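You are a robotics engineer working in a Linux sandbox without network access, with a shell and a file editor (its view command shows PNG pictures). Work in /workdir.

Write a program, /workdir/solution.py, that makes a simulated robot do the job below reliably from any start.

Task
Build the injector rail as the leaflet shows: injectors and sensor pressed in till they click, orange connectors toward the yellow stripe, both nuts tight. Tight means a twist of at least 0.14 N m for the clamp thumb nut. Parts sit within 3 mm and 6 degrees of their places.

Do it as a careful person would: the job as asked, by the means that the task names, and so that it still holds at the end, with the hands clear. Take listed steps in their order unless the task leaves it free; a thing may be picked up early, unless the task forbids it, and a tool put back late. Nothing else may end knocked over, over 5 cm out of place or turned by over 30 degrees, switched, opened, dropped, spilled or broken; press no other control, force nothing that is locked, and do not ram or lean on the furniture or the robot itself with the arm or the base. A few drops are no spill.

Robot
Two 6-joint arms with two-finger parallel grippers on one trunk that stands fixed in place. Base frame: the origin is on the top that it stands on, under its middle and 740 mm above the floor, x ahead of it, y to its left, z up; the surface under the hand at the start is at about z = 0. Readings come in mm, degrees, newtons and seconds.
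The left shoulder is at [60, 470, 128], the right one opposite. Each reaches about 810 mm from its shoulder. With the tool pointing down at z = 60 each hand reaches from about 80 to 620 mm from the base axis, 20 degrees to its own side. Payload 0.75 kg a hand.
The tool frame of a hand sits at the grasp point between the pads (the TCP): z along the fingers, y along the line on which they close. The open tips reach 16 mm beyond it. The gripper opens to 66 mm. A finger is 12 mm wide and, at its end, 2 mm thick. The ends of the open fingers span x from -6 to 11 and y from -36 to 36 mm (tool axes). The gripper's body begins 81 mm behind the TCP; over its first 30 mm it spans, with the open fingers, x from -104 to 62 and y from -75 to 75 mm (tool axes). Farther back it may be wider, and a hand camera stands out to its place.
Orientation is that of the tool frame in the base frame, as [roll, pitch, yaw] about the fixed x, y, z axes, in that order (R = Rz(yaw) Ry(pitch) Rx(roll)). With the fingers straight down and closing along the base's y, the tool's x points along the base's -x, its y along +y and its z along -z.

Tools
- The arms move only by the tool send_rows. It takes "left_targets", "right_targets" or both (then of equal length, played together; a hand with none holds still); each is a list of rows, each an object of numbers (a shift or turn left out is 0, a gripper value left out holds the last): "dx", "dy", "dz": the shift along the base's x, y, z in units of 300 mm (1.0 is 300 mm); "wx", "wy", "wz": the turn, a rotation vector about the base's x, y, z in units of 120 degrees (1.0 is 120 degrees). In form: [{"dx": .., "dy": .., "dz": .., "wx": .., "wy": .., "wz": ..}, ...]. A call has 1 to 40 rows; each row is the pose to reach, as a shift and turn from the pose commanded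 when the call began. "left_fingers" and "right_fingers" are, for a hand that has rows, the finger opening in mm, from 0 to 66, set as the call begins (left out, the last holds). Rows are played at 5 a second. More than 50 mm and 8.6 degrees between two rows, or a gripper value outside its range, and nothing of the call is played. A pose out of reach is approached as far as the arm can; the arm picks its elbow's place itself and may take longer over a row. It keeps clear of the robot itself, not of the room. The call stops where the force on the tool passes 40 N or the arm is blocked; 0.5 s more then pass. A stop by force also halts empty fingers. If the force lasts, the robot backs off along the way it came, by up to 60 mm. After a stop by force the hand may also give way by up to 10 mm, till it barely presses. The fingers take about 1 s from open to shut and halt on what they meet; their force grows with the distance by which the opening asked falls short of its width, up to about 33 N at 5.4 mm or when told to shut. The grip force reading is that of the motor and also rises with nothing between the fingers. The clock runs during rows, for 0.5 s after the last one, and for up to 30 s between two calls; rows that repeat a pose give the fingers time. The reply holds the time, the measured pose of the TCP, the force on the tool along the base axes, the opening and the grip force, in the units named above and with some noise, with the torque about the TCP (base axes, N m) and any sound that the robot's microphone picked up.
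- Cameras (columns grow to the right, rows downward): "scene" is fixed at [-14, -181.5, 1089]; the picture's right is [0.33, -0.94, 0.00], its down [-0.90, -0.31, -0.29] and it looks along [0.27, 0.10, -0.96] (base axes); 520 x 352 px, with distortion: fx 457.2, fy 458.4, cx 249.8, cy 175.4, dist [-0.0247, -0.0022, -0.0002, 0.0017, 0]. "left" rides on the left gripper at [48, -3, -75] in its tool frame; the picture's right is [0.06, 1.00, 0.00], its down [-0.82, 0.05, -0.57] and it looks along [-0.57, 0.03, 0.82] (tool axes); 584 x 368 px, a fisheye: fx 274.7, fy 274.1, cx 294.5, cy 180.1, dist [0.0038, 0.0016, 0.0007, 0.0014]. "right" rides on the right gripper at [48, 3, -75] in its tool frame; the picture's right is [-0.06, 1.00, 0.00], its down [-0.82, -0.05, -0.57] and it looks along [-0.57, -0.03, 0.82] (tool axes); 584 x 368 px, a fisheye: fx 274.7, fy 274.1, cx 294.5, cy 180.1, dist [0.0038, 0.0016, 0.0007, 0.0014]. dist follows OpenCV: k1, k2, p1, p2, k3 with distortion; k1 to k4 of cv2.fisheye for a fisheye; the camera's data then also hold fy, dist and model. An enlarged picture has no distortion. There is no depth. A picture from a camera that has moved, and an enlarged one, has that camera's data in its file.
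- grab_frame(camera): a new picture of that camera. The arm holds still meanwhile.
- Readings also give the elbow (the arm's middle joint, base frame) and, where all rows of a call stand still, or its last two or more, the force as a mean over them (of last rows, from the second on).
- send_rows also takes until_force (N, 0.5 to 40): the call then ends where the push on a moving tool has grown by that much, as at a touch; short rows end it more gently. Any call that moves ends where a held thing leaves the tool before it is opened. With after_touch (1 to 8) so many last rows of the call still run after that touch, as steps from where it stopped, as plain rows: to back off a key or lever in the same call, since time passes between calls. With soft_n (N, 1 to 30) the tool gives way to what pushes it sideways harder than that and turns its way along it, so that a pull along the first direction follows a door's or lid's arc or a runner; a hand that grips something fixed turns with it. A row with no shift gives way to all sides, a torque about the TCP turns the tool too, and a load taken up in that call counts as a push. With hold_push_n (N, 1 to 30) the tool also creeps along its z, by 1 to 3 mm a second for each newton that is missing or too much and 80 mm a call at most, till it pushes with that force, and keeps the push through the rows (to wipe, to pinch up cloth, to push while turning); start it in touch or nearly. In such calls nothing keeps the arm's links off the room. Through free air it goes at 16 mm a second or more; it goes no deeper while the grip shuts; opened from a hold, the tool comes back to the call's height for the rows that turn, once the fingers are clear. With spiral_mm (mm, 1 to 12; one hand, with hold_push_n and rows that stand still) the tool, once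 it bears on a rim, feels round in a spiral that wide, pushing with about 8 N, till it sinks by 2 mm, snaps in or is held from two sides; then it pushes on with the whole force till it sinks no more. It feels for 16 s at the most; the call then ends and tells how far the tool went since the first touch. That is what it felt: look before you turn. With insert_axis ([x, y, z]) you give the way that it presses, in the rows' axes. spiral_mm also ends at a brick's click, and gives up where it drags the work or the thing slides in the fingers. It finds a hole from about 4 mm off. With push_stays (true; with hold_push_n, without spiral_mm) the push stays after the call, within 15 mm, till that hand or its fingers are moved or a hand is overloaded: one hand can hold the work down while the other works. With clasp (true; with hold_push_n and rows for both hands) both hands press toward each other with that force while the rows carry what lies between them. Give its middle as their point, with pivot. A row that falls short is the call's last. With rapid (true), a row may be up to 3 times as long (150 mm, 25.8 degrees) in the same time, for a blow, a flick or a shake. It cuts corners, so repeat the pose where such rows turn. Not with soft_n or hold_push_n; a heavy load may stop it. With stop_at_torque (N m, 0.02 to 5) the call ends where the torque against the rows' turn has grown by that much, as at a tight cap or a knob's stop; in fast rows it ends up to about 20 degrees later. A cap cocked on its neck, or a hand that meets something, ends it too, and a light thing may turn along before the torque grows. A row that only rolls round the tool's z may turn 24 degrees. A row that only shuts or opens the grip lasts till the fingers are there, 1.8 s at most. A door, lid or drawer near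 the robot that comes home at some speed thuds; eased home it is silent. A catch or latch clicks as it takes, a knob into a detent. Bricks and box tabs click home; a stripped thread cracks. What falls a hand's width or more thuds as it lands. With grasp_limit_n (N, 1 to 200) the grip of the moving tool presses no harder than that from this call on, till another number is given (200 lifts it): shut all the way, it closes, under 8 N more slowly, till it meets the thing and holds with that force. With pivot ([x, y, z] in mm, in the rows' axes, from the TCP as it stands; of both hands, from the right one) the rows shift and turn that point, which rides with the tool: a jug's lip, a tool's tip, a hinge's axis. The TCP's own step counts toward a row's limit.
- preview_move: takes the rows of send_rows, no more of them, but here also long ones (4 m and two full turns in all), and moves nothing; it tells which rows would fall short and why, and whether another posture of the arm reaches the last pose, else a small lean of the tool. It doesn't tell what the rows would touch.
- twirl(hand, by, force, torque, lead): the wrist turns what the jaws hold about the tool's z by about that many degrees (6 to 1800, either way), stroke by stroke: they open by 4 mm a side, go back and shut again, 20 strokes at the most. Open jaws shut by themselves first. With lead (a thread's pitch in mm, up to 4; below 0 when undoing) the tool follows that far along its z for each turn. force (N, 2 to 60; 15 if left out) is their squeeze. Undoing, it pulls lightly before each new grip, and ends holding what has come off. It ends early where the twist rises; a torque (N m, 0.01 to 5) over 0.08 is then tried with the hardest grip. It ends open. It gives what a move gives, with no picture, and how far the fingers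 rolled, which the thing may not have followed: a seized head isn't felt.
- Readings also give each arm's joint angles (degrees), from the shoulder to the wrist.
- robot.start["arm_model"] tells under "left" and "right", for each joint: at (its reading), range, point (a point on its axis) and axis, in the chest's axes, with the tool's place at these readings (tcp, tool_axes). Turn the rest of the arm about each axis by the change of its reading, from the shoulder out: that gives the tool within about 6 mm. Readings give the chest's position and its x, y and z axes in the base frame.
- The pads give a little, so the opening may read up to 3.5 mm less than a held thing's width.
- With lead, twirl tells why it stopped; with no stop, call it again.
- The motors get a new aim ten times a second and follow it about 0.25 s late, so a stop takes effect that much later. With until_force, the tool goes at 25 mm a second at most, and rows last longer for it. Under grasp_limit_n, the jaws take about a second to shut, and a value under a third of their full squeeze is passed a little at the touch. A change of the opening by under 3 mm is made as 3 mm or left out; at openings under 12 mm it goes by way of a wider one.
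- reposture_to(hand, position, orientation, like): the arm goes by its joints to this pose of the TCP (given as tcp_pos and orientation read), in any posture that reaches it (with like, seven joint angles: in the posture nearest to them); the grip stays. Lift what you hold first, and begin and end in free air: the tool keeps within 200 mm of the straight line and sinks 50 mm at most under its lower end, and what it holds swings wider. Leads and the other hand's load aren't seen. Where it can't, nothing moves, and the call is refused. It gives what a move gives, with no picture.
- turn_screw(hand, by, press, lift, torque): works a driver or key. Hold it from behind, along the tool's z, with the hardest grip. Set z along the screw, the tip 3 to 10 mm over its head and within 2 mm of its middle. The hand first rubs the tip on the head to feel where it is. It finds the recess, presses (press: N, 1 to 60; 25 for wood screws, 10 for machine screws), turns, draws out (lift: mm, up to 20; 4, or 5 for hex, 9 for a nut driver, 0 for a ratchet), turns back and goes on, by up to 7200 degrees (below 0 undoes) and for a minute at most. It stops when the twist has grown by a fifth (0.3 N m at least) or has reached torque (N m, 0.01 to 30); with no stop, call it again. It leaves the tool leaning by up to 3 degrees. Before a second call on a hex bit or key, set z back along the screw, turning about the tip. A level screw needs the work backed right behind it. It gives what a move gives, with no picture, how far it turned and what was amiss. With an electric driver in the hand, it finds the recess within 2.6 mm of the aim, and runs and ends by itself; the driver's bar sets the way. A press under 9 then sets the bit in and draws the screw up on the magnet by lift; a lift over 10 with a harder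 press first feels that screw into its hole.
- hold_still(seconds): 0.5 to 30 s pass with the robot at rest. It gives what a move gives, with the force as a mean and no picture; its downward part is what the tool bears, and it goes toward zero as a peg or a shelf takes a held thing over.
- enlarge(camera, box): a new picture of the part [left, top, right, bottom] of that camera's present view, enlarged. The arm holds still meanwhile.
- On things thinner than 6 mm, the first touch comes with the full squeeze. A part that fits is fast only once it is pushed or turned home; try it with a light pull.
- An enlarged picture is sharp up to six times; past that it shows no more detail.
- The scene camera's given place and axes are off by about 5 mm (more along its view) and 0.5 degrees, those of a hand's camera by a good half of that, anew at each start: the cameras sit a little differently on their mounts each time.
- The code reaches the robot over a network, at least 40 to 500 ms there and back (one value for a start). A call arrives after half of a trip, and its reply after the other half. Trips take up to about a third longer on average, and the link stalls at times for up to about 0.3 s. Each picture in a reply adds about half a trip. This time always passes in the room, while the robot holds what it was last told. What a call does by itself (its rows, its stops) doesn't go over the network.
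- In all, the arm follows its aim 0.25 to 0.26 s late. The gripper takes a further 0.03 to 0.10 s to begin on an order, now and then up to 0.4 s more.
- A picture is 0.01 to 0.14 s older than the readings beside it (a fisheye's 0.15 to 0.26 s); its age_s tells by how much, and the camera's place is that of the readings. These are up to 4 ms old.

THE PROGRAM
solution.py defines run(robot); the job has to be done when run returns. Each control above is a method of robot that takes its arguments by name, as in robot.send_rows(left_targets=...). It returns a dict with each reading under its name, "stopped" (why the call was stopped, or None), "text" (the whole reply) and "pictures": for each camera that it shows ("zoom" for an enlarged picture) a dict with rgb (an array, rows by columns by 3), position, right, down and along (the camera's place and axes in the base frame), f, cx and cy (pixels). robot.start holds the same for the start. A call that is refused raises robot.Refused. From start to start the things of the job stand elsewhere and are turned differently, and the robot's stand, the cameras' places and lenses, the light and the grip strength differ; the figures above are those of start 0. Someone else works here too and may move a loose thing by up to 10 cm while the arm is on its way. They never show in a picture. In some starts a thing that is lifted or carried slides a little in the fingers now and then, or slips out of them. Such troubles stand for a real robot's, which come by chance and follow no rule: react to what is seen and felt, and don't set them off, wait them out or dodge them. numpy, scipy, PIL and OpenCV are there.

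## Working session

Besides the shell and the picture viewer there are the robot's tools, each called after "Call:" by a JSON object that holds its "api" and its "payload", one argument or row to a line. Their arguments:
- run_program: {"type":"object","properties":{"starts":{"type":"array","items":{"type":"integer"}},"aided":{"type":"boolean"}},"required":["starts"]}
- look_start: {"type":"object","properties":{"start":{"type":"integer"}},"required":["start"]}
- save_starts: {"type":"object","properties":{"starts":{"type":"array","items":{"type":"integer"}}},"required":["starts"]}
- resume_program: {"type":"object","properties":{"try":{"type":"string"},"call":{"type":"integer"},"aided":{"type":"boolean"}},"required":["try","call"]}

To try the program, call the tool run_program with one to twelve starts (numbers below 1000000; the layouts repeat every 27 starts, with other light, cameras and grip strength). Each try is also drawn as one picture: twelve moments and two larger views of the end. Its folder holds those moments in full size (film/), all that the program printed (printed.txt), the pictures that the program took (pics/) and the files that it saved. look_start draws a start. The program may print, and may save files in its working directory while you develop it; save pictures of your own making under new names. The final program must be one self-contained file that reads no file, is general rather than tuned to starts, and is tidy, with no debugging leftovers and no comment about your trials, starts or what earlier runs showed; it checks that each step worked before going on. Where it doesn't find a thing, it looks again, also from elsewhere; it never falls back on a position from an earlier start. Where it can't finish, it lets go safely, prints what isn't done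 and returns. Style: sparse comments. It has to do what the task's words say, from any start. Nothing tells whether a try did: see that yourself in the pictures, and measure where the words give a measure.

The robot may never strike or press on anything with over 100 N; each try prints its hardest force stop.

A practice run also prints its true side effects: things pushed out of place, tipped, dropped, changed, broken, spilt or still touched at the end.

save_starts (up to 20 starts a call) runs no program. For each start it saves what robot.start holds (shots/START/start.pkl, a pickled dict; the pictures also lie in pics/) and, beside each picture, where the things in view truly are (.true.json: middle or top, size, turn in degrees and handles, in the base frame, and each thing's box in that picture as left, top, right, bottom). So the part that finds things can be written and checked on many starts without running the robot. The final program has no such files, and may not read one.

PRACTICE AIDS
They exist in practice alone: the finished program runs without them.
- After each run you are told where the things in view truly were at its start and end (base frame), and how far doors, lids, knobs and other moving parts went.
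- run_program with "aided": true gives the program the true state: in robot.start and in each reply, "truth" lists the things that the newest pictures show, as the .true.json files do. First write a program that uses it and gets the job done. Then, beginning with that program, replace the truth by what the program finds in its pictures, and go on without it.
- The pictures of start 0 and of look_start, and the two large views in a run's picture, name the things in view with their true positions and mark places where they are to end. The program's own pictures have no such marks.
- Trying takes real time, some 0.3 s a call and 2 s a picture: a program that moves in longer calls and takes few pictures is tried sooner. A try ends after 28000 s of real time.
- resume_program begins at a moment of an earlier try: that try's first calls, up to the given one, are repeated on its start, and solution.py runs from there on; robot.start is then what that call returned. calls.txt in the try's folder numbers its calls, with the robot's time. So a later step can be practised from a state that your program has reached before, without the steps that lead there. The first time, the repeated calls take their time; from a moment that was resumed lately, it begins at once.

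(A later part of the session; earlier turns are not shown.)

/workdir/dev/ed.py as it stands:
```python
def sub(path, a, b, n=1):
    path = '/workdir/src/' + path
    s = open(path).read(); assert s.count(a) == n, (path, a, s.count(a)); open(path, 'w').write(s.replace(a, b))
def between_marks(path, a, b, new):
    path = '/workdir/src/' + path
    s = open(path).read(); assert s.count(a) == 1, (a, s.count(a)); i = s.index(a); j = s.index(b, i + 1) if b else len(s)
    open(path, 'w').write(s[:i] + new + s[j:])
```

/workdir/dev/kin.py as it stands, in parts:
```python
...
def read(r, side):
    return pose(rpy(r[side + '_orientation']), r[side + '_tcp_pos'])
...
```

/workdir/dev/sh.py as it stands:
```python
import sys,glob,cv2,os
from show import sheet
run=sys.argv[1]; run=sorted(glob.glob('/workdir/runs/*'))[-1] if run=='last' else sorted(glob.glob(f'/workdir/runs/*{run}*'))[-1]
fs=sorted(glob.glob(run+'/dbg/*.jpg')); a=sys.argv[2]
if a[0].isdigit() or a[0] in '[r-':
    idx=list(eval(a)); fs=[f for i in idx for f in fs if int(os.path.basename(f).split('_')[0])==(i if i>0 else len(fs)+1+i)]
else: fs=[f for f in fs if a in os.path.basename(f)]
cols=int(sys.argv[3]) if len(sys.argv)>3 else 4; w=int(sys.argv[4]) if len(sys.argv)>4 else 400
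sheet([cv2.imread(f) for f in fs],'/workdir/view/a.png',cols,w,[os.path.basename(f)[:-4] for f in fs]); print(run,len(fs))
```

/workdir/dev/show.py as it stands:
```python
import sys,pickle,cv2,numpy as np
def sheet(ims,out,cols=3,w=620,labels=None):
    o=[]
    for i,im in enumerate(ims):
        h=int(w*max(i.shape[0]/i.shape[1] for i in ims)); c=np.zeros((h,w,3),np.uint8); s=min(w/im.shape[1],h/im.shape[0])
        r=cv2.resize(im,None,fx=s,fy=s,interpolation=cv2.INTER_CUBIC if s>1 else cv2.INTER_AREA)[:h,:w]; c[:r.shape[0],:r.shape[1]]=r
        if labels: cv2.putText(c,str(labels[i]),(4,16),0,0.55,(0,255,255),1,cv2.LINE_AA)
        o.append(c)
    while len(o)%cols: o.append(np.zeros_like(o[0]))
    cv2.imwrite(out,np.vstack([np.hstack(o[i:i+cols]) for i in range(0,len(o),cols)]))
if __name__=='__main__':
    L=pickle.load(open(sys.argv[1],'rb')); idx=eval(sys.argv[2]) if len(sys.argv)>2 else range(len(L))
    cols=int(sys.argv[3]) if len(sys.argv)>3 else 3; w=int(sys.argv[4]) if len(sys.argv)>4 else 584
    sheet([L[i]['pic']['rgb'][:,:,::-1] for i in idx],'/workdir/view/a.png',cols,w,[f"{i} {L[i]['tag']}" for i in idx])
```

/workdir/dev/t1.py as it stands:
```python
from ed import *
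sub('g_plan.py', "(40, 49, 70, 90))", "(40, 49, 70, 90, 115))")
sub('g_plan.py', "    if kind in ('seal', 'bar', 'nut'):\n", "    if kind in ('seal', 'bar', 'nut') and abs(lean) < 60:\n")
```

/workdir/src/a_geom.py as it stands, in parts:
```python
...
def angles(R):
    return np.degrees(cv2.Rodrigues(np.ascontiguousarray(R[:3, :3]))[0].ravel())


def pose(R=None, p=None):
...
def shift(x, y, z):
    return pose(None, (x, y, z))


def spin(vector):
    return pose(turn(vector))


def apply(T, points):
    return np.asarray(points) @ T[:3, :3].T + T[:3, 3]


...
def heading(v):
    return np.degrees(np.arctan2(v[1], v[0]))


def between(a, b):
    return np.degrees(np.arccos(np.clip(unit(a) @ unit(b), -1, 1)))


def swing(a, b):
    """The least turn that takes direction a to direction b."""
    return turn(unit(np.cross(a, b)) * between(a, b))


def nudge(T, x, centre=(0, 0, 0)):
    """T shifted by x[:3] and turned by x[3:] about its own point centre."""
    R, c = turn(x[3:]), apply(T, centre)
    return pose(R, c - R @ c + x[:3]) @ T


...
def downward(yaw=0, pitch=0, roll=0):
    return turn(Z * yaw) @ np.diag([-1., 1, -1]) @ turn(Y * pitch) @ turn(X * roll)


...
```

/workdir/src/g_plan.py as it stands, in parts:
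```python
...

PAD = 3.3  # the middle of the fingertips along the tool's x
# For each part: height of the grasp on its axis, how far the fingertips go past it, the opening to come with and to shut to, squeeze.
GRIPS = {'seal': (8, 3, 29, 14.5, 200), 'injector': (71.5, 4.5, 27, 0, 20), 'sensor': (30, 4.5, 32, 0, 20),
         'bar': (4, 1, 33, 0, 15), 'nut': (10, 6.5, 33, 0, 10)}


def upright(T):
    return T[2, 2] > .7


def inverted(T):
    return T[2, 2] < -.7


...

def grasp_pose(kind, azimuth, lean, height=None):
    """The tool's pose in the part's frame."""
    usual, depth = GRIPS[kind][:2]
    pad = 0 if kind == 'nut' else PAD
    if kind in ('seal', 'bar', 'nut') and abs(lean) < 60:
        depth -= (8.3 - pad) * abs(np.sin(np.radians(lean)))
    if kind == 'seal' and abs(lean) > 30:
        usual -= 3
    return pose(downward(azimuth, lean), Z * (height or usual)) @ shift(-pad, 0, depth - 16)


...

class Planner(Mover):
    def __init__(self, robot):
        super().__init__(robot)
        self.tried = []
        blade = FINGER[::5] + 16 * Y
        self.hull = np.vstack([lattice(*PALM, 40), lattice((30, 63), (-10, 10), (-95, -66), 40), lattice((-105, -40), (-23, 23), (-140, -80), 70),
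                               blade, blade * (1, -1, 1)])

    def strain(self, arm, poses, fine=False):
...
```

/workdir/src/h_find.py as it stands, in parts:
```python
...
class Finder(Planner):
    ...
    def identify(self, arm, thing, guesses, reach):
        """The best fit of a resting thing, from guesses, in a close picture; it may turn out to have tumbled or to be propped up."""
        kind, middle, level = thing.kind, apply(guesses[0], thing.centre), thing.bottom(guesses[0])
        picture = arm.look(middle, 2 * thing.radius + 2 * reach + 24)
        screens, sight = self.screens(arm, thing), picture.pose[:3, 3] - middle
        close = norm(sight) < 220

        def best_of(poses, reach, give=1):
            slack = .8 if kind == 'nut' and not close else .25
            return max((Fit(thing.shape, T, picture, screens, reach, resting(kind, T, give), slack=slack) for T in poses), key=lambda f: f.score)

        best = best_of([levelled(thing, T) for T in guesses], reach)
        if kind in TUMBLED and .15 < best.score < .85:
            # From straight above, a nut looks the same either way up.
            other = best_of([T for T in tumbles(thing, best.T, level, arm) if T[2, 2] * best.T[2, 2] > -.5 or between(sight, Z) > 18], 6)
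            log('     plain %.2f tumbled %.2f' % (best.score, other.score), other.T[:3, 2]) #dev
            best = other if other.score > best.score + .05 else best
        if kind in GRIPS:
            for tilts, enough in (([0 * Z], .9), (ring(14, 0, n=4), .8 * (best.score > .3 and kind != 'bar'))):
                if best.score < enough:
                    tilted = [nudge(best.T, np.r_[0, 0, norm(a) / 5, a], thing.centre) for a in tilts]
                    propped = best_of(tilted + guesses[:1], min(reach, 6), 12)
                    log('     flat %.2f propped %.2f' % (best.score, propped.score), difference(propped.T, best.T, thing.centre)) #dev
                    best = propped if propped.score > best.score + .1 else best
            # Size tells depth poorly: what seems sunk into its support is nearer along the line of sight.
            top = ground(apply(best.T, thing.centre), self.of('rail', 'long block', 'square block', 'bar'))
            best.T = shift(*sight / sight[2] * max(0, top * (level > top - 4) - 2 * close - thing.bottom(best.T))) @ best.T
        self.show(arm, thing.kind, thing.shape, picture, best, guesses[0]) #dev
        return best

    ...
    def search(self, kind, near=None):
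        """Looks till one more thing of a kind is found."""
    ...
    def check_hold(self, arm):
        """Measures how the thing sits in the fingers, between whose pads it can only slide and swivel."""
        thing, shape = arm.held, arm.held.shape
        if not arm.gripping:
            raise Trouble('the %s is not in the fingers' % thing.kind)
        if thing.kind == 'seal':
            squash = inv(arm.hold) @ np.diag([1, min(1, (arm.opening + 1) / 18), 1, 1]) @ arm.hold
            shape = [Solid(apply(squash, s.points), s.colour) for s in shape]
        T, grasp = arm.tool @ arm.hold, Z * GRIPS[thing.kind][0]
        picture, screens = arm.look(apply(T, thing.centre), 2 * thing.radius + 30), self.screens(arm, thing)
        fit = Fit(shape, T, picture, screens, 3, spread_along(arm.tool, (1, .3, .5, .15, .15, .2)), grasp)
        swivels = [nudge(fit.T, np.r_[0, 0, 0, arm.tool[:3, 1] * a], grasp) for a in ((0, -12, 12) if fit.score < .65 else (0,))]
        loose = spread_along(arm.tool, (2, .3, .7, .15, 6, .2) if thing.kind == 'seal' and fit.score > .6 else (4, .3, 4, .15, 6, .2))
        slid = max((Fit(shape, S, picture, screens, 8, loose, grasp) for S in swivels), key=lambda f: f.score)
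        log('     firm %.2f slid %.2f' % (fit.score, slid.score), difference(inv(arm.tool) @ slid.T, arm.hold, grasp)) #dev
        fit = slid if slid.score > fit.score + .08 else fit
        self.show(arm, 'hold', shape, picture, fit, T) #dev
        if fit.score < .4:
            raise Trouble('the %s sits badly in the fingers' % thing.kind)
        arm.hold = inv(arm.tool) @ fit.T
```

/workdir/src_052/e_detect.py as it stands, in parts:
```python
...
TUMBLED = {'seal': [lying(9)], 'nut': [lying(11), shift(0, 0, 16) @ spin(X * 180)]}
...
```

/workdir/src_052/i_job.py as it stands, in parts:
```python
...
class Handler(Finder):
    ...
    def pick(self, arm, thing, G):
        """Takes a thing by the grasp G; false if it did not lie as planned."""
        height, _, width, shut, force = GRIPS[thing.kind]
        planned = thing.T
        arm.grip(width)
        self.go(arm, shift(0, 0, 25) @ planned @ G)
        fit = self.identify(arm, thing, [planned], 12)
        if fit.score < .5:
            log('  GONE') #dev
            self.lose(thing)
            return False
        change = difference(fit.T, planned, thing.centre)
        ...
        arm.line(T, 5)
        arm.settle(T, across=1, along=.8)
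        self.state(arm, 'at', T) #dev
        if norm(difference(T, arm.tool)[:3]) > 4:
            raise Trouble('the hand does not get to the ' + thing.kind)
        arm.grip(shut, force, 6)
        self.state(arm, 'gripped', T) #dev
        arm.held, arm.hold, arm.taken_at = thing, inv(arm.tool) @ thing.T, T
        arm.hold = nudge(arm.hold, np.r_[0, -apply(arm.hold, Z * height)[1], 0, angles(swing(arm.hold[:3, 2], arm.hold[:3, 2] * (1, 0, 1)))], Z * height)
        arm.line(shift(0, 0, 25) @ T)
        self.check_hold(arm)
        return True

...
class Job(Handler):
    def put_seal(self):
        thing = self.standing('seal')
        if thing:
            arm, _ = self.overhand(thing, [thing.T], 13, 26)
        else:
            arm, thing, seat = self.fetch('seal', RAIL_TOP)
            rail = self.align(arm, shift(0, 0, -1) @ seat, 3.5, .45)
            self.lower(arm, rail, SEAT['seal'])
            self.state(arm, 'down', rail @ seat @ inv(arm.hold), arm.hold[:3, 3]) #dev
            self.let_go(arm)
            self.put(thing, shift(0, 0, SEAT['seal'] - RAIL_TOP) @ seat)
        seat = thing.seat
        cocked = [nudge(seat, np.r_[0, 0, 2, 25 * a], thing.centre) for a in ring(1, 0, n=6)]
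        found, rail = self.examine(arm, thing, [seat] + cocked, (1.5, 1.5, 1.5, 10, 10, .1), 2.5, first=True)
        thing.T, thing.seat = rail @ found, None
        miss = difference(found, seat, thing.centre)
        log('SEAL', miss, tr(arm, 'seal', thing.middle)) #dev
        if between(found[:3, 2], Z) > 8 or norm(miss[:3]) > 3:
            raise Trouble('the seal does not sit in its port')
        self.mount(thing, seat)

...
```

```bash
cd /workdir/dev; python3 - <<'E'
from ed import *
between_marks('g_plan.py', "PAD = 3.3", "def upright", '''PAD = 3.3  # the middle of the fingertips along the tool's x
BITE = (PAD, 0, 12)  # where a held part swivels between the pads
# For each part: height of the grasp on its axis, how far the fingertips go past it, the opening to come with and to shut to, squeeze.
GRIPS = {'seal': (8, 3, 29, 14.5, 200), 'injector': (71.5, 4.5, 27, 0, 20), 'sensor': (30, 4.5, 32, 0, 20),
         'bar': (4, 1, 33, 0, 15), 'nut': (10, 6.5, 33, 0, 10)}
NOZZLE = 13


''')
between_marks('g_plan.py', "def grasp_pose(", "class Planner", '''def grasp_pose(kind, azimuth, lean, height):
    """The tool's pose in the part's frame."""
    depth, pad = GRIPS[kind][1], 0 if kind == 'nut' else PAD
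    if kind in ('seal', 'bar', 'nut') and abs(lean) < 60:
        depth -= (8.3 - pad) * abs(np.sin(np.radians(lean)))
    return pose(downward(azimuth, lean), Z * height) @ shift(-pad, 0, depth - 16)


def grasps(kind, T, final):
    """Grasps of a part that rests at T, each with how awkward it is; only final ones can take it to its place."""
    height, up = GRIPS[kind][0] - 2.5 * (kind == 'seal' and not final), heading(T[2, :2])
    if kind == 'bar':
        return [(shift(x, 0, 0) @ grasp_pose(kind, azimuth, lean, height), abs(lean) / 15 + abs(x) / 4)
                for azimuth in (0, 180) for lean in (0, -12, 12, -24, 24) + (-40, 40) * (not final) for x in (0,) + (-40, 40) * (not final)]
    if kind in TUMBLED and final and not upright(T):
        return []
    if kind == 'nut' and inverted(T):
        over = shift(0, 0, 18) @ spin(X * 180)
        return [(over @ G, cost) for G, cost in grasps(kind, T @ over, final)]
    if upright(T):
        level = [azimuth for azimuth in up + np.arange(0, 360, 15) if abs(T[2, :3] @ downward(azimuth)[:, 1]) < .1]
        most = {'nut': 0, 'seal': 24}.get(kind, 90) if final else 90
        return [(grasp_pose(kind, azimuth, lean, height), abs(lean) / 8 + (lean / 10) ** 2 * (final and kind == 'seal'))
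                for azimuth in level for lean in (0, -12, 12, -24, 24, 40, -49) if abs(lean) <= most]
    if kind in TUMBLED:
        ways = [(0, lean, height) for lean in (40, 49, 70, 90, 115)]
    else:
        heights = [height] + [NOZZLE] * (kind == 'injector' and not final)
        ways = list(itertools.product((0, -15, 15, -30, 30), (45, 52, 60, 70, 90) + (110, 130) * (not final), heights))
    return [(grasp_pose(kind, up + side + roll, lean * sign, at), abs(roll) / 12 + abs(lean - 45) / 20 + 3 * (sign < 0 and kind == 'injector') + 3 * (at != height))
            for side, sign in ((0, 1), (180, -1)) for roll, lean, at in ways]


''')
sub('h_find.py', "T, grasp = arm.tool @ arm.hold, Z * GRIPS[thing.kind][0]", "T, grasp = arm.tool @ arm.hold, apply(inv(arm.hold), BITE)")
sub('i_job.py', "        height, _, width, shut, force = GRIPS[thing.kind]\n", "        width, shut, force = GRIPS[thing.kind][2:]\n")
sub('i_job.py', "        arm.hold = nudge(arm.hold, np.r_[0, -apply(arm.hold, Z * height)[1], 0, angles(swing(arm.hold[:3, 2], arm.hold[:3, 2] * (1, 0, 1)))], Z * height)\n",
"""        bite, axis = apply(G, BITE), arm.hold[:3, 2]
        arm.hold = nudge(arm.hold, np.r_[0, -apply(arm.hold, bite)[1], 0, angles(swing(axis, axis * (1, 0, 1)))], bite)
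""")
sub('h_find.py', "        if kind in GRIPS:\n            for tilts, enough in (([0 * Z], .9),", "        if kind in GRIPS:\n            for tilts, enough in (([0 * Z], .55 if kind == 'seal' else .9),")
sub('h_find.py', ".8 * (best.score > .3 and kind != 'bar'))):", "{'seal': .65, 'bar': 0}.get(kind, .8) * (best.score > .3))):")
sub('i_job.py', "between(found[:3, 2], Z) > 8 or", "between(found[:3, 2], Z) > 12 or")
E
sed -n '/def carry/,/return best/p' ../src/g_plan.py; grep -h "flat" -A1 ../runs/052_start*/out.txt | grep -B1 "# *[0-9]* seal" | grep flat | awk '{print $2,$4,$5,$6,$7,$8}' | sort | head -70 | column -c 200; sed -n 296,330p ../runs/052_start12/out.txt | cut -c1-200
```

```text
    def carry(self, thing, T, targets, limit=np.inf, fine=False):
        """The best way to take a thing from T to one of the target poses: (cost, arm, grasp, target), or None."""
        opening, targets, best, options = GRIPS[thing.kind][2], np.array(targets), None, []
        for G, cost in grasps(thing.kind, T, fine):
            for arm in self.arms:
                total = cost + self.strain(arm, T @ G) + self.strain(arm, targets @ G, fine) + self.staleness(T @ G) + self.staleness(targets @ G)
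                options += [(total[k], arm, G, k) for k in np.flatnonzero(total < limit)]
        at_pick, weighed = {}, 0
        for total, arm, G, k in sorted(options, key=lambda o: o[0]):
            if total >= limit or (best and weighed > 60):
                break
            if id(G) not in at_pick:
                at_pick[id(G)] = self.crowding(T @ G, opening, thing)
            total += at_pick[id(G)]
            if total < limit:
                total += self.crowding(targets[k] @ G, opening - 3, thing)
                weighed += 1
            if total < limit:
                limit, best = total, (total, arm, G, targets[k])
        return best
  t746 push 20 [ 1.15  0.08 -1.64  0.    0.89 -0.19] F [-0.7 -6.8 13.7] open 7.6 33.1 hardest press of base, trunk or arm so far: 115 N | stops so far: 6
  t747 push 25 [ 0.95  0.39 -2.33 -0.    1.09 -0.29] F [-0.5 -1.2 17.5] open 7.6 32.9 heard: snap | hardest press of base, trunk or arm so far: 115 N | stops so far: 6
  #150 rail 0.72 369 [ 0.06  0.67 -0.38 -0.    0.12  0.09] yellow 1.0 green 0.3 red 0.9 lit green 0.4
  #151 set injector 0.74 213 [ 0.12 -0.1   0.22 -0.1  -0.45 -0.95] brass 0.9 black 0.8 orange 0.6
PRESSED  snap [-59.7    0.55  12.58] [-0.   -0.01  1.  ] 179.04696101754922 ([142.0, -37.0, 53.0], -92.0, 0) ([148.0, -110.0, 45.0], -91.0, 0)
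SAVED step05 753.3 cpu 73
  #152 whole rail 0.84 375 [ 0.42  0.95 -0.15 -0.5   0.1   0.09] black 0.7 yellow 1.0 lit green 0.5 orange 0.9 red 1.0 brass 0.8 lit 1.0 green 0.7
  #153 set seal 0.85 57 [ 0.19 -0.21 -0.01  0.01 -0.    0.  ] green 1.0 lit green 0.7
  #154 set seal 0.87 58 [ 0.06  0.58 -0.02  0.    0.01 -0.  ] green 1.0 lit green 0.7
  #155 set seal 0.56 56 [ 1.24 -0.77  0.07 -0.01 -0.01 -0.  ] green 0.8 lit green 0.3
===== seal 1
  #156 rail 0.68 350 [-0.4  -0.59  0.79  0.19 -0.16 -0.09] black 0.3 yellow 1.0 lit green 0.7 orange 0.4 red 1.0 brass 0.5 lit 0.5 green 0.5
  #157 set seal 0.99 198 [ -0.58   0.71   1.4  -30.27 -29.86  -2.6 ] green 1.0 lit green 1.0
SEAL [  0.4    0.51   1.76  30.26 -29.88  -2.44] ([148.0, -158.0, 37.0], -23.0, 42)
TROUBLE Trouble('the seal does not sit in its port')
  #158 whole rail 0.81 368 [ 0.79 -0.56  0.07 -0.5  -0.16 -0.05] black 0.6 yellow 1.0 lit green 0.6 orange 0.9 red 0.8 brass 0.9 lit 0.8 green 0.8
===== seal 1
plan seal direct right 7.0 [ 148.73 -158.01   37.54] [ 84.06  11.51 112.96 -16.42  69.01 -43.87] [ 0.22 -0.23 -0.95] -> [ 149.02 -157.73   34.04] [  65.78   15.54  107.42   12.17   78.09 -151.97] [-0.
     plain 0.32 tumbled 0.30 [-1.   -0.03 -0.  ]
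     flat 0.32 propped 1.00 [  0.22  -0.09   2.47 -30.55 -29.72  -0.18]
  #159 seal 1.00 148 [ 0.27 -0.35 -1.4   0.26 -0.44  0.  ] green 1.0 lit green 1.0
  replan [ 0.28 -0.35 -1.4   0.26 -0.44  0.  ]
TROUBLE Trouble('there is no way to carry the seal')
  #160 whole rail 0.84 368 [-0.3   0.08 -0.2  -0.37 -0.17 -0.08] black 0.6 yellow 1.0 lit green 0.6 orange 0.9 red 0.9 brass 0.9 lit 0.8 green 0.7
  #161 set seal 0.65 54 [ 0.57 -1.15  0.19 -0.03  0.    0.  ] green 1.0 lit green 0.3
===== seal 1
     plain 0.48 tumbled 0.36 [-1.    0.01 -0.  ]
     flat 0.48 propped 0.60 [ 0.31 -0.41  2.33  6.91  1.53  0.02]
     flat 0.60 propped 0.61 [-0.54 -0.11  1.02 11.24  3.62 -0.41]
  #163 seal 0.60 83 [-0.57 -0.68  2.31  6.9   1.53  0.02] green 0.8 lit green 0.3
     plain 0.33 tumbled 0.45 [-0.89 -0.46 -0.  ]
     flat 0.45 propped 0.56 [ 0.18 -0.05  0.21  1.89 -3.65  1.2 ]
     flat 0.56 propped 0.63 [  0.3    0.21   2.71  -0.34 -12.43   4.27]
  #165 seal 0.56 61 [ -0.71  -0.27   4.24  47.26 -81.4   -2.43] green 0.6
     plain 0.50 tumbled 0.51 [-0.52 -0.85 -0.  ]bash: column: command not found
```

```bash
cd /workdir/runs; sed -n 250,297p 052_start12/out.txt | cut -c1-190 | sed 's/hardest.*//'; cd ../dev; python3 sh.py 052_start12 "[129,137,138,140,143,145,147,150,152,155,156,157]" 4 440
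```

```text
  #129 set seal 0.98 59 [ 0.67  0.7  -0.04  0.01 -0.    0.  ] green 1.0 lit green 1.0
  #130 set seal 0.94 58 [ 0.35 -0.09 -0.02  0.01 -0.01 -0.  ] green 1.0 lit green 0.9
===== injector 4
     flat 0.23 propped 0.24 [ 0.34 -0.43 -0.46 -0.66 -0.43 -0.26]
  #132 injector 0.23 113 [-1.65  1.28 -0.01 -0.02  0.01 -1.31] brass 0.3 black 0.2 orange 0.1
     flat 0.23 propped 0.28 [-0.58 -0.86  0.13 -3.89  1.17 -1.64]
  #134 injector 0.23 137 [ 0.38 -1.6   0.    0.    0.01  0.43] brass 0.2 black 0.3 orange 0.2
     flat 0.47 propped 0.50 [-0.53  0.04 -0.91 -2.19  0.68  1.41]
     flat 0.47 propped 0.50 [ 2.13  0.99  1.93  1.16 13.72  1.07]
  #135 injector 0.47 91 [ 2.67 -0.21 -0.01 -0.02 -0.01 -3.95] brass 0.7 black 0.6 orange 0.0
     flat 0.50 propped 0.82 [ 0.61  0.17 -5.36  0.86 -0.15  1.07]
  #137 injector 0.82 140 [-0.44  1.17 -0.02  0.6  -0.18  6.08] brass 0.7 black 0.8 orange 1.0
FOUND injector [270.07 309.53   9.72] [-0.96  0.27  0.  ]
plan injector direct left 2.9 [369.44  98.08   9.79] [-36.71  29.07  91.19 -28.77  61.44  66.15] [-0.24 -0.35 -0.91] -> [149.97 -36.75  40.54] [-59.49  23.52 106.36 -89.07  59.83 -52.54] [-0
     flat 0.29 propped 0.87 [-2.16 -5.72 -6.16 -0.33  0.03 -1.54]
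  #138 injector 0.87 185 [-0.34  2.67 -1.97 -0.19  0.96 -0.45] brass 0.9 black 0.9 orange 0.9
  replan [-0.47  2.7  -1.85 -0.19  0.96 -0.45]
plan injector direct left 3.2 [270.07 309.53   9.72] [-48.58 -17.56 154.07  23.59  27.61 -51.21] [ 0.33 -0.09 -0.94] -> [149.97 -36.75  40.54] [-59.62  23.23 106.88 -89.71  59.24 -52.28] [-0
     flat 0.37 propped 0.90 [ 3.46 -0.48 -4.38 -1.08  0.73  1.24]
  #139 injector 0.90 164 [ 1.68 -2.24 -1.89 -1.36  0.78 -0.41] brass 0.9 black 0.8 orange 1.0
     flat 0.45 propped 0.87 [ 1.93 -0.38 -1.9  -2.08  1.28  0.57]
  #140 injector 0.87 189 [-0.25  0.13  0.16 -0.09  0.4  -0.  ] brass 0.9 black 0.8 orange 0.9
  t674 at [ 0.23 -0.08 -0.1   0.12 -0.16  0.15] F [ 1.8 -1.1 -1.3] open 26.7 0.1 
  t677 gripped [ 0.52 -0.29  0.19 -0.   -0.23 -0.08] F [ 1.2 -1.   0.1] open 7.8 23.5 
     firm 0.61 slid 1.00 [-1.5   0.1   1.52 -0.    0.72 -0.  ]
  #141 hold 1.00 54 [ 1.87 -0.45 -0.93  0.2   0.7  -0.02] brass 1.0 black 1.0
  #142 rail 0.65 101 [-0.8  -0.69  0.27 -0.1   0.02 -0.38] yellow 1.0 lit green 0.5 red 0.6 lit 1.0 green 0.5
     firm 0.96 slid 0.96 [-0.09  0.09  0.25 -0.   -0.09 -0.02]
  #143 hold 0.96 58 [-0.07  0.01  0.04  0.01  0.01  0.  ] brass 0.9 black 1.0
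  #144 rail 0.74 184 [-0.37 -0.93 -0.02 -0.12  0.06 -0.07] yellow 0.9 lit green 0.7 red 0.8 lit 1.0 green 0.5
  t693 align [-1.04  0.87 10.08  0.43  0.24  0.15] F [ 1.1 -1.5 -2.7] open 7.8 23.5 
  #145 rail 0.79 185 [-0.07 -0.45 -0.07 -0.07  0.05 -0.12] yellow 1.0 lit green 0.7 red 0.9 lit 1.0 green 0.3
  t699 align [ 0.29  0.16 -0.58 -0.07  0.3  -0.1 ] F [-2.2  1.1 -2.3] open 7.8 23.1 
  t703 lower -0.1  F [-0.8  0.9 -1.9] open 7.8 23.9 
  t703 dipped [ 0.25  0.37 -6.13  0.23  0.4  -0.07] F [-0.8  0.9 -1.9] open 7.8 23.9 
  t705 down [ -0.06  -1.42 -18.45  -0.29   0.22   0.13] F [1.4 2.7 1.9] open 7.8 23.4 
STOOD ([154.0, -43.0, 55.0], 45.0, 0)
  #146 rail 0.63 272 [ 0.31 -0.48  0.29 -0.04 -0.2   0.13] yellow 0.9 green 0.2 red 0.9 lit green 0.4
  #147 set injector 0.67 210 [-0.25  0.41 -0.82  0.05 -0.02  1.73] brass 1.0 black 0.6 orange 0.4
   stands [-60.31  -0.39  13.48] [ 0. -0.  1.] -43.27152264899625
  t736 gripped [ 0.89  0.13 -0.31  0.11 -0.76  0.03] F [-0.5 -2.1  0.3] open 7.6 32.8 
  #148 rail 0.76 342 [ 0.2   0.63 -0.55 -0.07  0.07  0.06] yellow 1.0 green 0.4 red 1.0 lit green 0.4
  #149 set injector 0.66 141 [ 0.38 -0.56  0.94  0.09 -0.24 -0.69] brass 0.6 black 0.8 orange 0.6
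   askew -0.7 ([142.0, -38.0, 56.0], -92.0, 0)
  t742 push 8 [ 0.21  0.02 -0.59 -0.09  0.2  -0.1 ] F [0.1 3.2 3.4] open 7.6 32.6 
  t744 push 14 [ 0.84  0.06 -1.45  0.    0.69 -0.09] F [-1.  -4.   8.8] open 7.6 33.3 
  t746 push 20 [ 1.15  0.08 -1.64  0.    0.89 -0.19] F [-0.7 -6.8 13.7] open 7.6 33.1 
  t747 push 25 [ 0.95  0.39 -2.33 -0.    1.09 -0.29] F [-0.5 -1.2 17.5] open 7.6 32.9 heard: snap | 
/workdir/runs/052_start12 12
```

View /workdir/view/a.png

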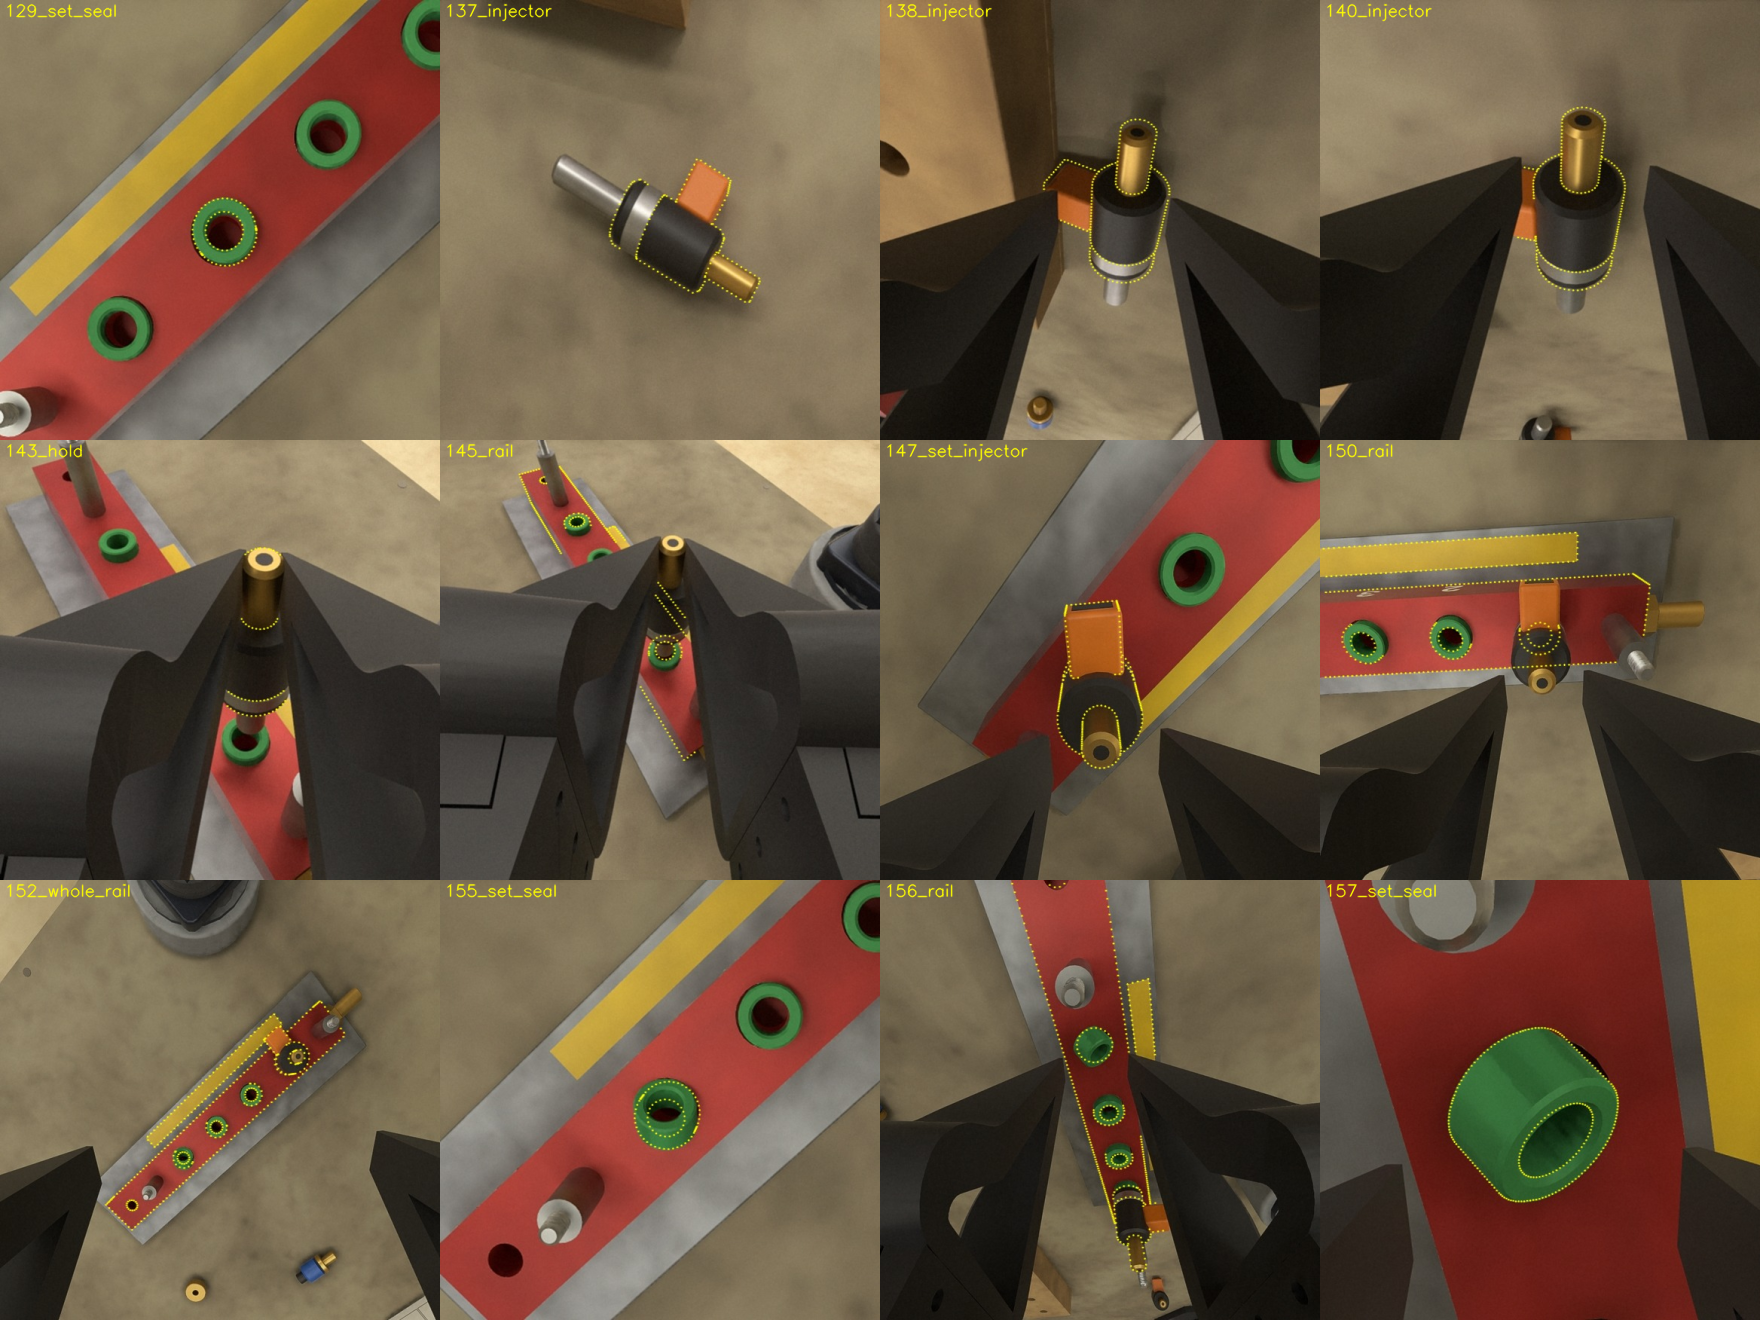

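```bash
cd /workdir/dev; cat > zs.py <<'E'
import glob,re,sys,numpy as np
for r in sorted(glob.glob(f'/workdir/runs/{sys.argv[1]}*')):
    L=open(r+'/out.txt').read().split('\n'); out={'left':[],'right':[]}; rail={'left':[]}
    for i,l in enumerate(L):
        if l.startswith(('plan injector','plan sensor','plan bar')):
            w=l.split(); p=np.array(re.findall(r'\[([^\]]*)\]',l)[0].split(),float)
            m=re.search(r'flat (\S+) propped (\S+) \[([^\]]*)\]',L[i+1])
            if m and float(m.group(2))<.7: continue
            dz=float(m.group(3).split()[2]) if m else 0
            out[w[3]].append('%s%.1f(%d,%d)'%(w[1][0],dz,p[0],p[1]))
    print(r[-7:],'L',*out['left'][:9],' R',*out['right'])
E
python3 zs.py 052; grep -h -A1 "fingers [01]" ../runs/052_start12/out.txt | cut -c1-200; sed -n 1,30p ../runs/052_start12/out.txt | cut -c1-170
```

```text
_start1 L i-1.9(236,435) i-1.1(132,284) i-4.1(348,419)  R i-3.0(380,-20) i-1.8(495,-400) s0.0(275,-315) b-0.7(454,-274)
start10 L i3.6(485,370)  R i-0.1(338,52) i-0.7(319,-65) i0.0(170,0)
start11 L i-0.3(382,409) i-0.5(416,90) i0.0(148,217) i-0.1(198,310)  R s-0.1(455,-291) b0.0(397,-443)
start12 L i-0.9(159,129) i-3.7(274,306) i-6.2(369,98) i-4.4(270,309) i-4.6(368,100) i-4.6(369,101) i-9.3(489,240) i-3.7(345,-25)  R
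start13 L i0.0(263,140) i0.0(238,241) i-1.4(192,35) i1.2(285,451) i0.3(283,452) i0.0(283,451) i0.0(283,451) i0.0(284,451) i0.0(283,451)  R i0.0(49,151)
start16 L i-0.7(255,182) i-0.5(108,210) i-0.8(356,111) i-0.6(120,75)  R i-1.0(134,-107) s0.2(313,-283)
_start2 L i-1.1(246,323) i-0.6(165,73) i-1.0(364,-12)  R i-1.0(143,-44) i-0.6(170,0) i-0.9(345,-75) b1.7(387,-286)
start26 L i-2.5(460,140) i-1.8(392,135)  R i-1.4(186,-6)
_start3 L i-0.7(102,148) i-2.1(225,280) i-2.4(473,318)  R i-1.9(102,25) s0.5(461,-238) b0.0(261,-279)
_start4 L i-0.8(386,499) i-0.5(462,352) i-1.0(191,394)  R
_start8 L i0.0(436,191) i0.0(455,507) i-1.2(441,430)  R
_start9 L i-0.2(419,-79) i-1.1(202,316) i-2.0(459,168) i-2.5(193,228)  R i-0.4(145,0) s-0.3(486,-384) b0.0(287,-548)
left fingers 0.7579908675799086 [ 1.17 -0.23  1.53 -0.01  0.06 -0.23]
  #3 whole rail 0.76 329 [-6.29 -9.05  6.99 -1.28  1.62 -0.38] yellow 1.0 lit 0.8 red 0.6
--
right fingers 0.7924528301886792 [-3.9  -1.14  4.44  0.   -0.09 -0.14]
  #8 whole rail 0.80 338 [ 7.99 -0.1  -2.34 -0.73 -0.87  1.67] yellow 1.0 lit 0.9 red 0.6
leaflet [('0.95', array([ 424.42, -186.81]), np.float64(-93.31634064647129)), ('0.52', array([ 213.71, -685.27]), np.float64(83.26887789879196))] 1
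rail [('0.96', array([149.01, -94.02]), np.float64(-91.6168670589593))] 2
left fingers 0.7579908675799086 [ 1.17 -0.23  1.53 -0.01  0.06 -0.23]
  #3 whole rail 0.76 329 [-6.29 -9.05  6.99 -1.28  1.62 -0.38] yellow 1.0 lit 0.8 red 0.6
  #4 whole rail 0.85 359 [-2.48 -2.53  0.24  0.52 -0.18 -0.79] yellow 1.0 lit 0.8 red 0.8
  #5 whole rail 0.99 274 [ 1.74  0.22 -0.54 -0.25  0.6  -0.03] yellow 1.0 lit 1.0 red 1.0
  #6 whole rail 0.86 73 [-0.71  0.87 -0.47 -0.19  2.09 -0.18] yellow 1.0 lit 0.6 red 1.0
  #7 whole rail 0.81 277 [ 0.42  0.08 -0.51 -0.29  0.64  0.01] yellow 1.0 lit 1.0 red 0.5
[ 0.02  0.45  0.59 -0.01 -0.3  -0.97  0.07  0.16 -0.16  1.04 -0.19  1.35 -0.04  0.22 -0.15] [146.31 -99.9    0.01 -91.01]
right fingers 0.7924528301886792 [-3.9  -1.14  4.44  0.   -0.09 -0.14]
  #8 whole rail 0.80 338 [ 7.99 -0.1  -2.34 -0.73 -0.87  1.67] yellow 1.0 lit 0.9 red 0.6
  #9 whole rail 0.99 370 [ 0.13 -0.45 -1.18 -0.29  0.36 -0.18] yellow 1.0 lit 1.0 red 1.0
  #10 whole rail 0.91 206 [-0.55 -0.46  1.73 -0.08  0.19  0.01] lit 0.8 red 1.0
  #11 whole rail 0.71 251 [-0.99  0.13  0.95  0.13  4.97  0.01] yellow 0.0 lit 1.0 red 1.0
  #12 whole rail 0.93 245 [ 0.5   0.95  1.21  0.03 -0.27 -0.07] yellow 1.0 lit 0.8 red 1.0
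  #13 whole rail 0.98 266 [ 0.03  0.99  0.56  0.15 -0.24 -0.06] yellow 1.0 lit 0.9 red 1.0
[-0.16 -0.02 -0.58  1.36  0.    1.05 -0.16 -0.95 -0.26 -3.88 -1.    4.54  0.23 -0.07 -0.13] [150.03 -97.73   0.02 -90.65]
  #15 sensor 0.98 156 [ 1.56 -0.32  0.01 -0.01  0.    8.82] brass 0.9 blue 1.0 black 1.0
FOUND sensor [ 328.58 -140.2    10.41] [-0.06 -1.    0.  ]
  #16 nut 0.93 59 [ 1.45 -3.85  0.    0.01  0.    0.  ] brass 0.9 lit 1.0
FOUND nut [ 296.18 -438.39    8.  ] [ 0. -0.  1.]
     flat 0.86 propped 0.92 [-0.29 -0.97 -3.58  0.75  0.37 -0.  ]
  #17 nut 0.86 81 [ 0.13 -4.82  0.   -0.01  0.   -0.  ] brass 0.8 lit 1.0
FOUND nut [ 262.32 -253.32    8.  ] [0. 0. 1.]
  #18 seal 0.96 66 [-0.01 -2.76  0.    0.02 -0.02  0.  ] green 1.0 lit green 0.9
FOUND seal [276.01 -60.33   5.5 ] [-0. -0.  1.]
  #19 seal 1.00 56 [ 1.37 -0.34  0.01 -0.01 -0.   -0.  ] green 1.0 lit green 1.0
FOUND seal [376.23 -38.83   5.51] [-0.  0.  1.]
  #20 seal 0.95 55 [ 0.58 -2.49  0.    0.01 -0.01 -0.  ] green 1.0 lit green 0.9
FOUND seal [267.82   8.31   5.5 ] [-0. -0.  1.]
```

```bash
cd /workdir/runs; sed -n 330,690p 052_start12/out.txt | grep -v "whole rail\|set seal\|plain\|flat" | sed 's/hardest.*//' | cut -c1-235 | awk '!/#[0-9]+ seal/ || (prev ~ /plan|seal 0.9|seal 1.0/) {print} {prev=$0}' | head -70
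```

```text
FOUND seal [ 148.78 -157.22   40.52] [0.11 0.07 0.99]
plan seal direct right 5.2 [ 148.78 -157.22   40.52] [ 70.71   7.12 116.59   3.64  62.9   78.57] [-0.11 -0.07 -0.99] -> [ 148.66 -157.7    34.04] [ 74.23   3.86 120.74  -1.44  55.97   1.51] [ 0.  0. -1.]
  #168 seal 0.45 148 [-0.55 -0.1  -0.95  4.18 -6.26 -0.  ] green 0.6 lit green 0.2
  GONE
FOUND seal [ 148.57 -157.59   41.07] [ 0.06 -0.08  0.99]
plan seal direct right 5.2 [ 148.57 -157.59   41.07] [ 70.93   0.68 124.82   4.55  51.92 150.26] [-0.06  0.08 -0.99] -> [ 148.66 -157.7    34.04] [ 74.23   3.86 120.74  -1.44  55.97   1.99] [ 0.  0. -1.]
  #171 seal 0.51 149 [  0.28   1.63   0.82 -11.89   0.51   0.37] green 0.7 lit green 0.3
  replan [  0.26   1.26   0.91 -11.89   0.51   0.37]
plan seal direct right 4.1 [ 148.83 -156.32   41.98] [  73.47    7.9   115.08    0.37   65.63 -155.48] [-0.07 -0.13 -0.99] -> [ 148.66 -157.7    34.04] [ 74.19   3.86 120.74  -1.44  55.97   5.98] [ 0.  0. -1.]
  #172 seal 0.47 148 [ 2.69  0.9  -0.09  6.68  3.74 -0.41] green 0.6 lit green 0.4
  GONE
FOUND seal [ 148.99 -157.19   40.44] [0.08 0.08 0.99]
plan seal direct right 5.1 [ 148.99 -157.19   40.44] [  72.87    6.86  116.74    1.81   62.91 -111.69] [-0.08 -0.08 -0.99] -> [ 148.66 -157.7    34.04] [ 74.28   3.86 120.74  -1.44  55.97  -2.81] [ 0.  0. -1.]
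  #179 seal 0.47 57 [  3.41  -1.6    2.13  96.69  -6.37 -52.14] green 0.5
  GONE
FOUND seal [ 148.64 -158.14   39.54] [ 0. -0.  1.]
plan seal direct right 5.3 [ 148.64 -158.14   39.54] [ 74.15   3.79 120.84  -1.42  55.95   6.76] [-0.  0. -1.] -> [ 148.66 -157.7    34.04] [ 74.29   3.86 120.74  -1.44  55.97  -4.34] [ 0.  0. -1.]
  #186 seal 0.50 118 [ -0.91  -0.82   0.44  -2.69 -20.16   0.29] green 0.6 lit green 0.4
  replan [ -0.3   -0.91   0.5   -2.69 -20.16   0.29]
plan seal direct right 6.1 [ 148.34 -159.05   40.04] [ 95.04   7.83 123.31 -37.48  62.45 -58.12] [ 0.53 -0.07 -0.85] -> [ 148.66 -157.7    34.04] [ 81.32   7.59 116.66 -12.71  63.33 -52.83] [ 0.16 -0.14 -0.98]
  #187 seal 1.00 126 [  0.5    1.69   1.29 -29.44  -8.61  -1.68] green 1.0 lit green 1.0
  replan [  0.7    0.98   1.54 -29.44  -8.61  -1.68]
plan seal direct right 5.7 [ 149.03 -158.07   41.58] [ 91.33  23.67 102.92 -28.43  88.8  146.04] [ 0.46 -0.5  -0.73] -> [ 148.66 -157.7    34.04] [ 74.32   3.86 120.74  -1.44  55.97  -7.53] [ 0.  0. -1.]
  #188 seal 0.99 94 [-4.62  5.37  0.04  1.18 -1.6   0.  ] green 1.0 lit green 1.0
  #189 seal 1.00 130 [-1.26  1.3  -0.01 -0.65  0.6   0.  ] green 1.0 lit green 1.0
  t996 at [-0.88  0.38  0.77 -0.29  0.32 -0.57] F [-0.2 -6.4 -0.3] open 28.9 0.1 
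  t998 gripped [-0.88  0.69  0.77 -0.17  0.33 -0.6 ] F [ 0.2 -0.5  0.9] open 14.9 0.0 
TROUBLE Trouble('the seal is not in the fingers')
===== seal 1
FOUND seal [ 148.87 -157.36   41.04] [ 0.12 -0.03  0.99]
plan seal direct right 6.5 [ 148.87 -157.36   41.04] [ 76.82   7.21 116.06  -5.08  63.4  -58.69] [ 0.03 -0.12 -0.99] -> [ 148.42 -157.22   34.04] [ 80.35   8.95 114.74 -10.87  65.59 -42.62] [ 0.12 -0.17 -0.98]
  #194 seal 0.36 149 [ 0.1  -1.47 -0.89 -1.69 -6.86 -0.  ] green 0.4 lit green 0.4
  GONE
FOUND seal [ 148.94 -158.59   41.52] [ 0.01 -0.14  0.99]
plan seal direct right 6.9 [ 148.94 -158.59   41.52] [ 72.35  -0.85 126.64   2.75  47.69 -27.37] [-0.01  0.14 -0.99] -> [ 148.42 -157.22   34.04] [ 74.49   3.91 120.68  -1.44  55.99 -17.73] [ 0.  0. -1.]
  #197 seal 0.52 95 [ 0.79 -3.2  -0.49 82.93 26.69 22.1 ] green 0.9 lit green 0.0
  replan [ 0.38 -2.19 -0.16 82.93 26.69 22.1 ]
plan seal relay right 7.9 [ 149.32 -160.78   41.36] [ 82.87  13.8  110.2  -14.92  73.44 -34.55] [ 0.19 -0.3  -0.93] -> [ 320.  -330.5    9. ] [ 11.62   1.21 138.11  36.33  42.34  71.72] [ 0.    0.42 -0.91]
  #198 seal 0.49 150 [ -0.54   5.32   3.76 -48.85 -84.12  45.74] green 0.7 lit green 0.2
  GONE
FOUND seal [ 148.87 -157.94   40.42] [0.1  0.05 0.99]
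plan seal direct right 6.8 [ 148.87 -157.94   40.42] [ 66.35  12.98 110.23  10.57  72.55  32.02] [-0.28 -0.15 -0.95] -> [ 148.42 -157.22   34.04] [ 68.94   9.55 113.88   6.92  66.62  34.77] [-0.18 -0.1  -0.98]
  #205 seal 0.57 137 [ -1.05  -0.08  -0.29  -7.16 -23.1    2.28] green 0.8 lit green 0.2
  replan [ -0.22  -0.35  -0.43  -7.16 -23.1    2.28]
plan seal direct right 7.2 [ 148.65 -158.29   39.99] [ 91.29  13.53 113.86 -29.72  73.36 133.17] [ 0.46 -0.27 -0.85] -> [ 148.42 -157.22   34.04] [  71.1     9.62  113.48    4.27   68.36 -157.4 ] [-0.15 -0.15 -0.98]
  #206 seal 0.98 94 [ -4.12   3.88   1.33 -20.61  -9.88  -0.27] green 1.0 lit green 0.9
  replan [ -3.62   2.83   1.53 -20.61  -9.88  -0.27]
plan seal direct right 7.0 [ 145.03 -155.46   41.52] [ 88.34  17.24 107.23 -21.66  78.48 -37.57] [ 0.33 -0.36 -0.87] -> [ 148.42 -157.22   34.04] [  70.66    9.37  113.82    5.08   67.9  -153.84] [-0.16 -0.13 -0.98]
  #207 seal 1.00 122 [ 3.88 -2.53  0.02 -0.44 -2.21  0.  ] green 1.0 lit green 1.0
  #208 seal 1.00 189 [-0.23 -0.33  0.   -0.09  0.17  0.  ] green 1.0 lit green 1.0
  t1161 at [-0.45  0.53 -0.03 -0.19 -0.42 -0.12] F [ 0.3 -8.  -0.7] open 28.9 0.0 
  t1163 gripped [-0.96  1.3   0.66 -0.15 -0.61 -0.02] F [-1.5 -2.9  0.4] open 13.5 1.0 
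TROUBLE Trouble('the seal is not in the fingers')
===== seal 1
FOUND seal [ 147.91 -157.54   41.2 ] [-0.02 -0.23  0.97]
plan seal direct right 7.5 [ 147.91 -157.54   41.2 ] [ 72.19  -4.72 132.49   3.13  39.96 147.68] [ 0.02  0.23 -0.97] -> [ 148.75 -157.67   34.04] [ 74.06   2.82 122.1   -1.44  55.66 159.26] [ 0.  0. -1.]
  #213 seal 0.45 148 [  0.31   1.38  -1.59 -13.19   1.26   0.01] green 0.6 lit green 0.3
  GONE
FOUND seal [ 148.22 -156.64   39.54] [ 0. -0.  1.]
plan seal direct right 7.2 [ 148.22 -156.64   39.54] [  70.71    9.45  113.72    5.11   67.92 -153.75] [-0.16 -0.13 -0.98] -> [ 148.75 -157.67   34.04] [  71.42    9.76  113.28    3.56   68.69 -160.52] [-0.14 -0.16 -0.98]
  #220 seal 0.50 78 [  2.52   1.37   2.36  15.   -87.85  53.49] green 0.5
  replan [  2.65   1.1    1.88  15.   -87.85  53.49]
plan seal relay right 6.3 [ 150.87 -155.54   41.42] [  72.63    6.15  117.94    1.4    60.92 -153.2 ] [-0.06 -0.06 -1.  ] -> [265.24 -52.75   9.  ] [63.25 30.42 86.66 -1.13 63.33 31.8 ] [-0.    0.01 -1.  ]
  #221 seal 0.46 92 [-0.44 -0.32 -0.42  3.46 -3.59  1.81] green 0.5
  GONE
FOUND seal [ 148.21 -157.72   41.4 ] [ 0.05 -0.2   0.98]
plan seal direct right 9.2 [ 148.21 -157.72   41.4 ] [ 64.69  -6.44 136.68  25.86  34.9  -62.27] [-0.11  0.39 -0.91] -> [ 148.75 -157.67   34.04] [ 70.26  -2.19 129.07   8.01  44.03 -40.83] [-0.05  0.2  -0.98]
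  #234 seal 0.29 110 [  6.43  -7.24   1.75  73.   -92.12  93.48] green 0.2 lit green 0.4
  GONE
FOUND seal [ 150.42 -157.94   45.7 ] [-0.83 -0.47 -0.3 ]
```

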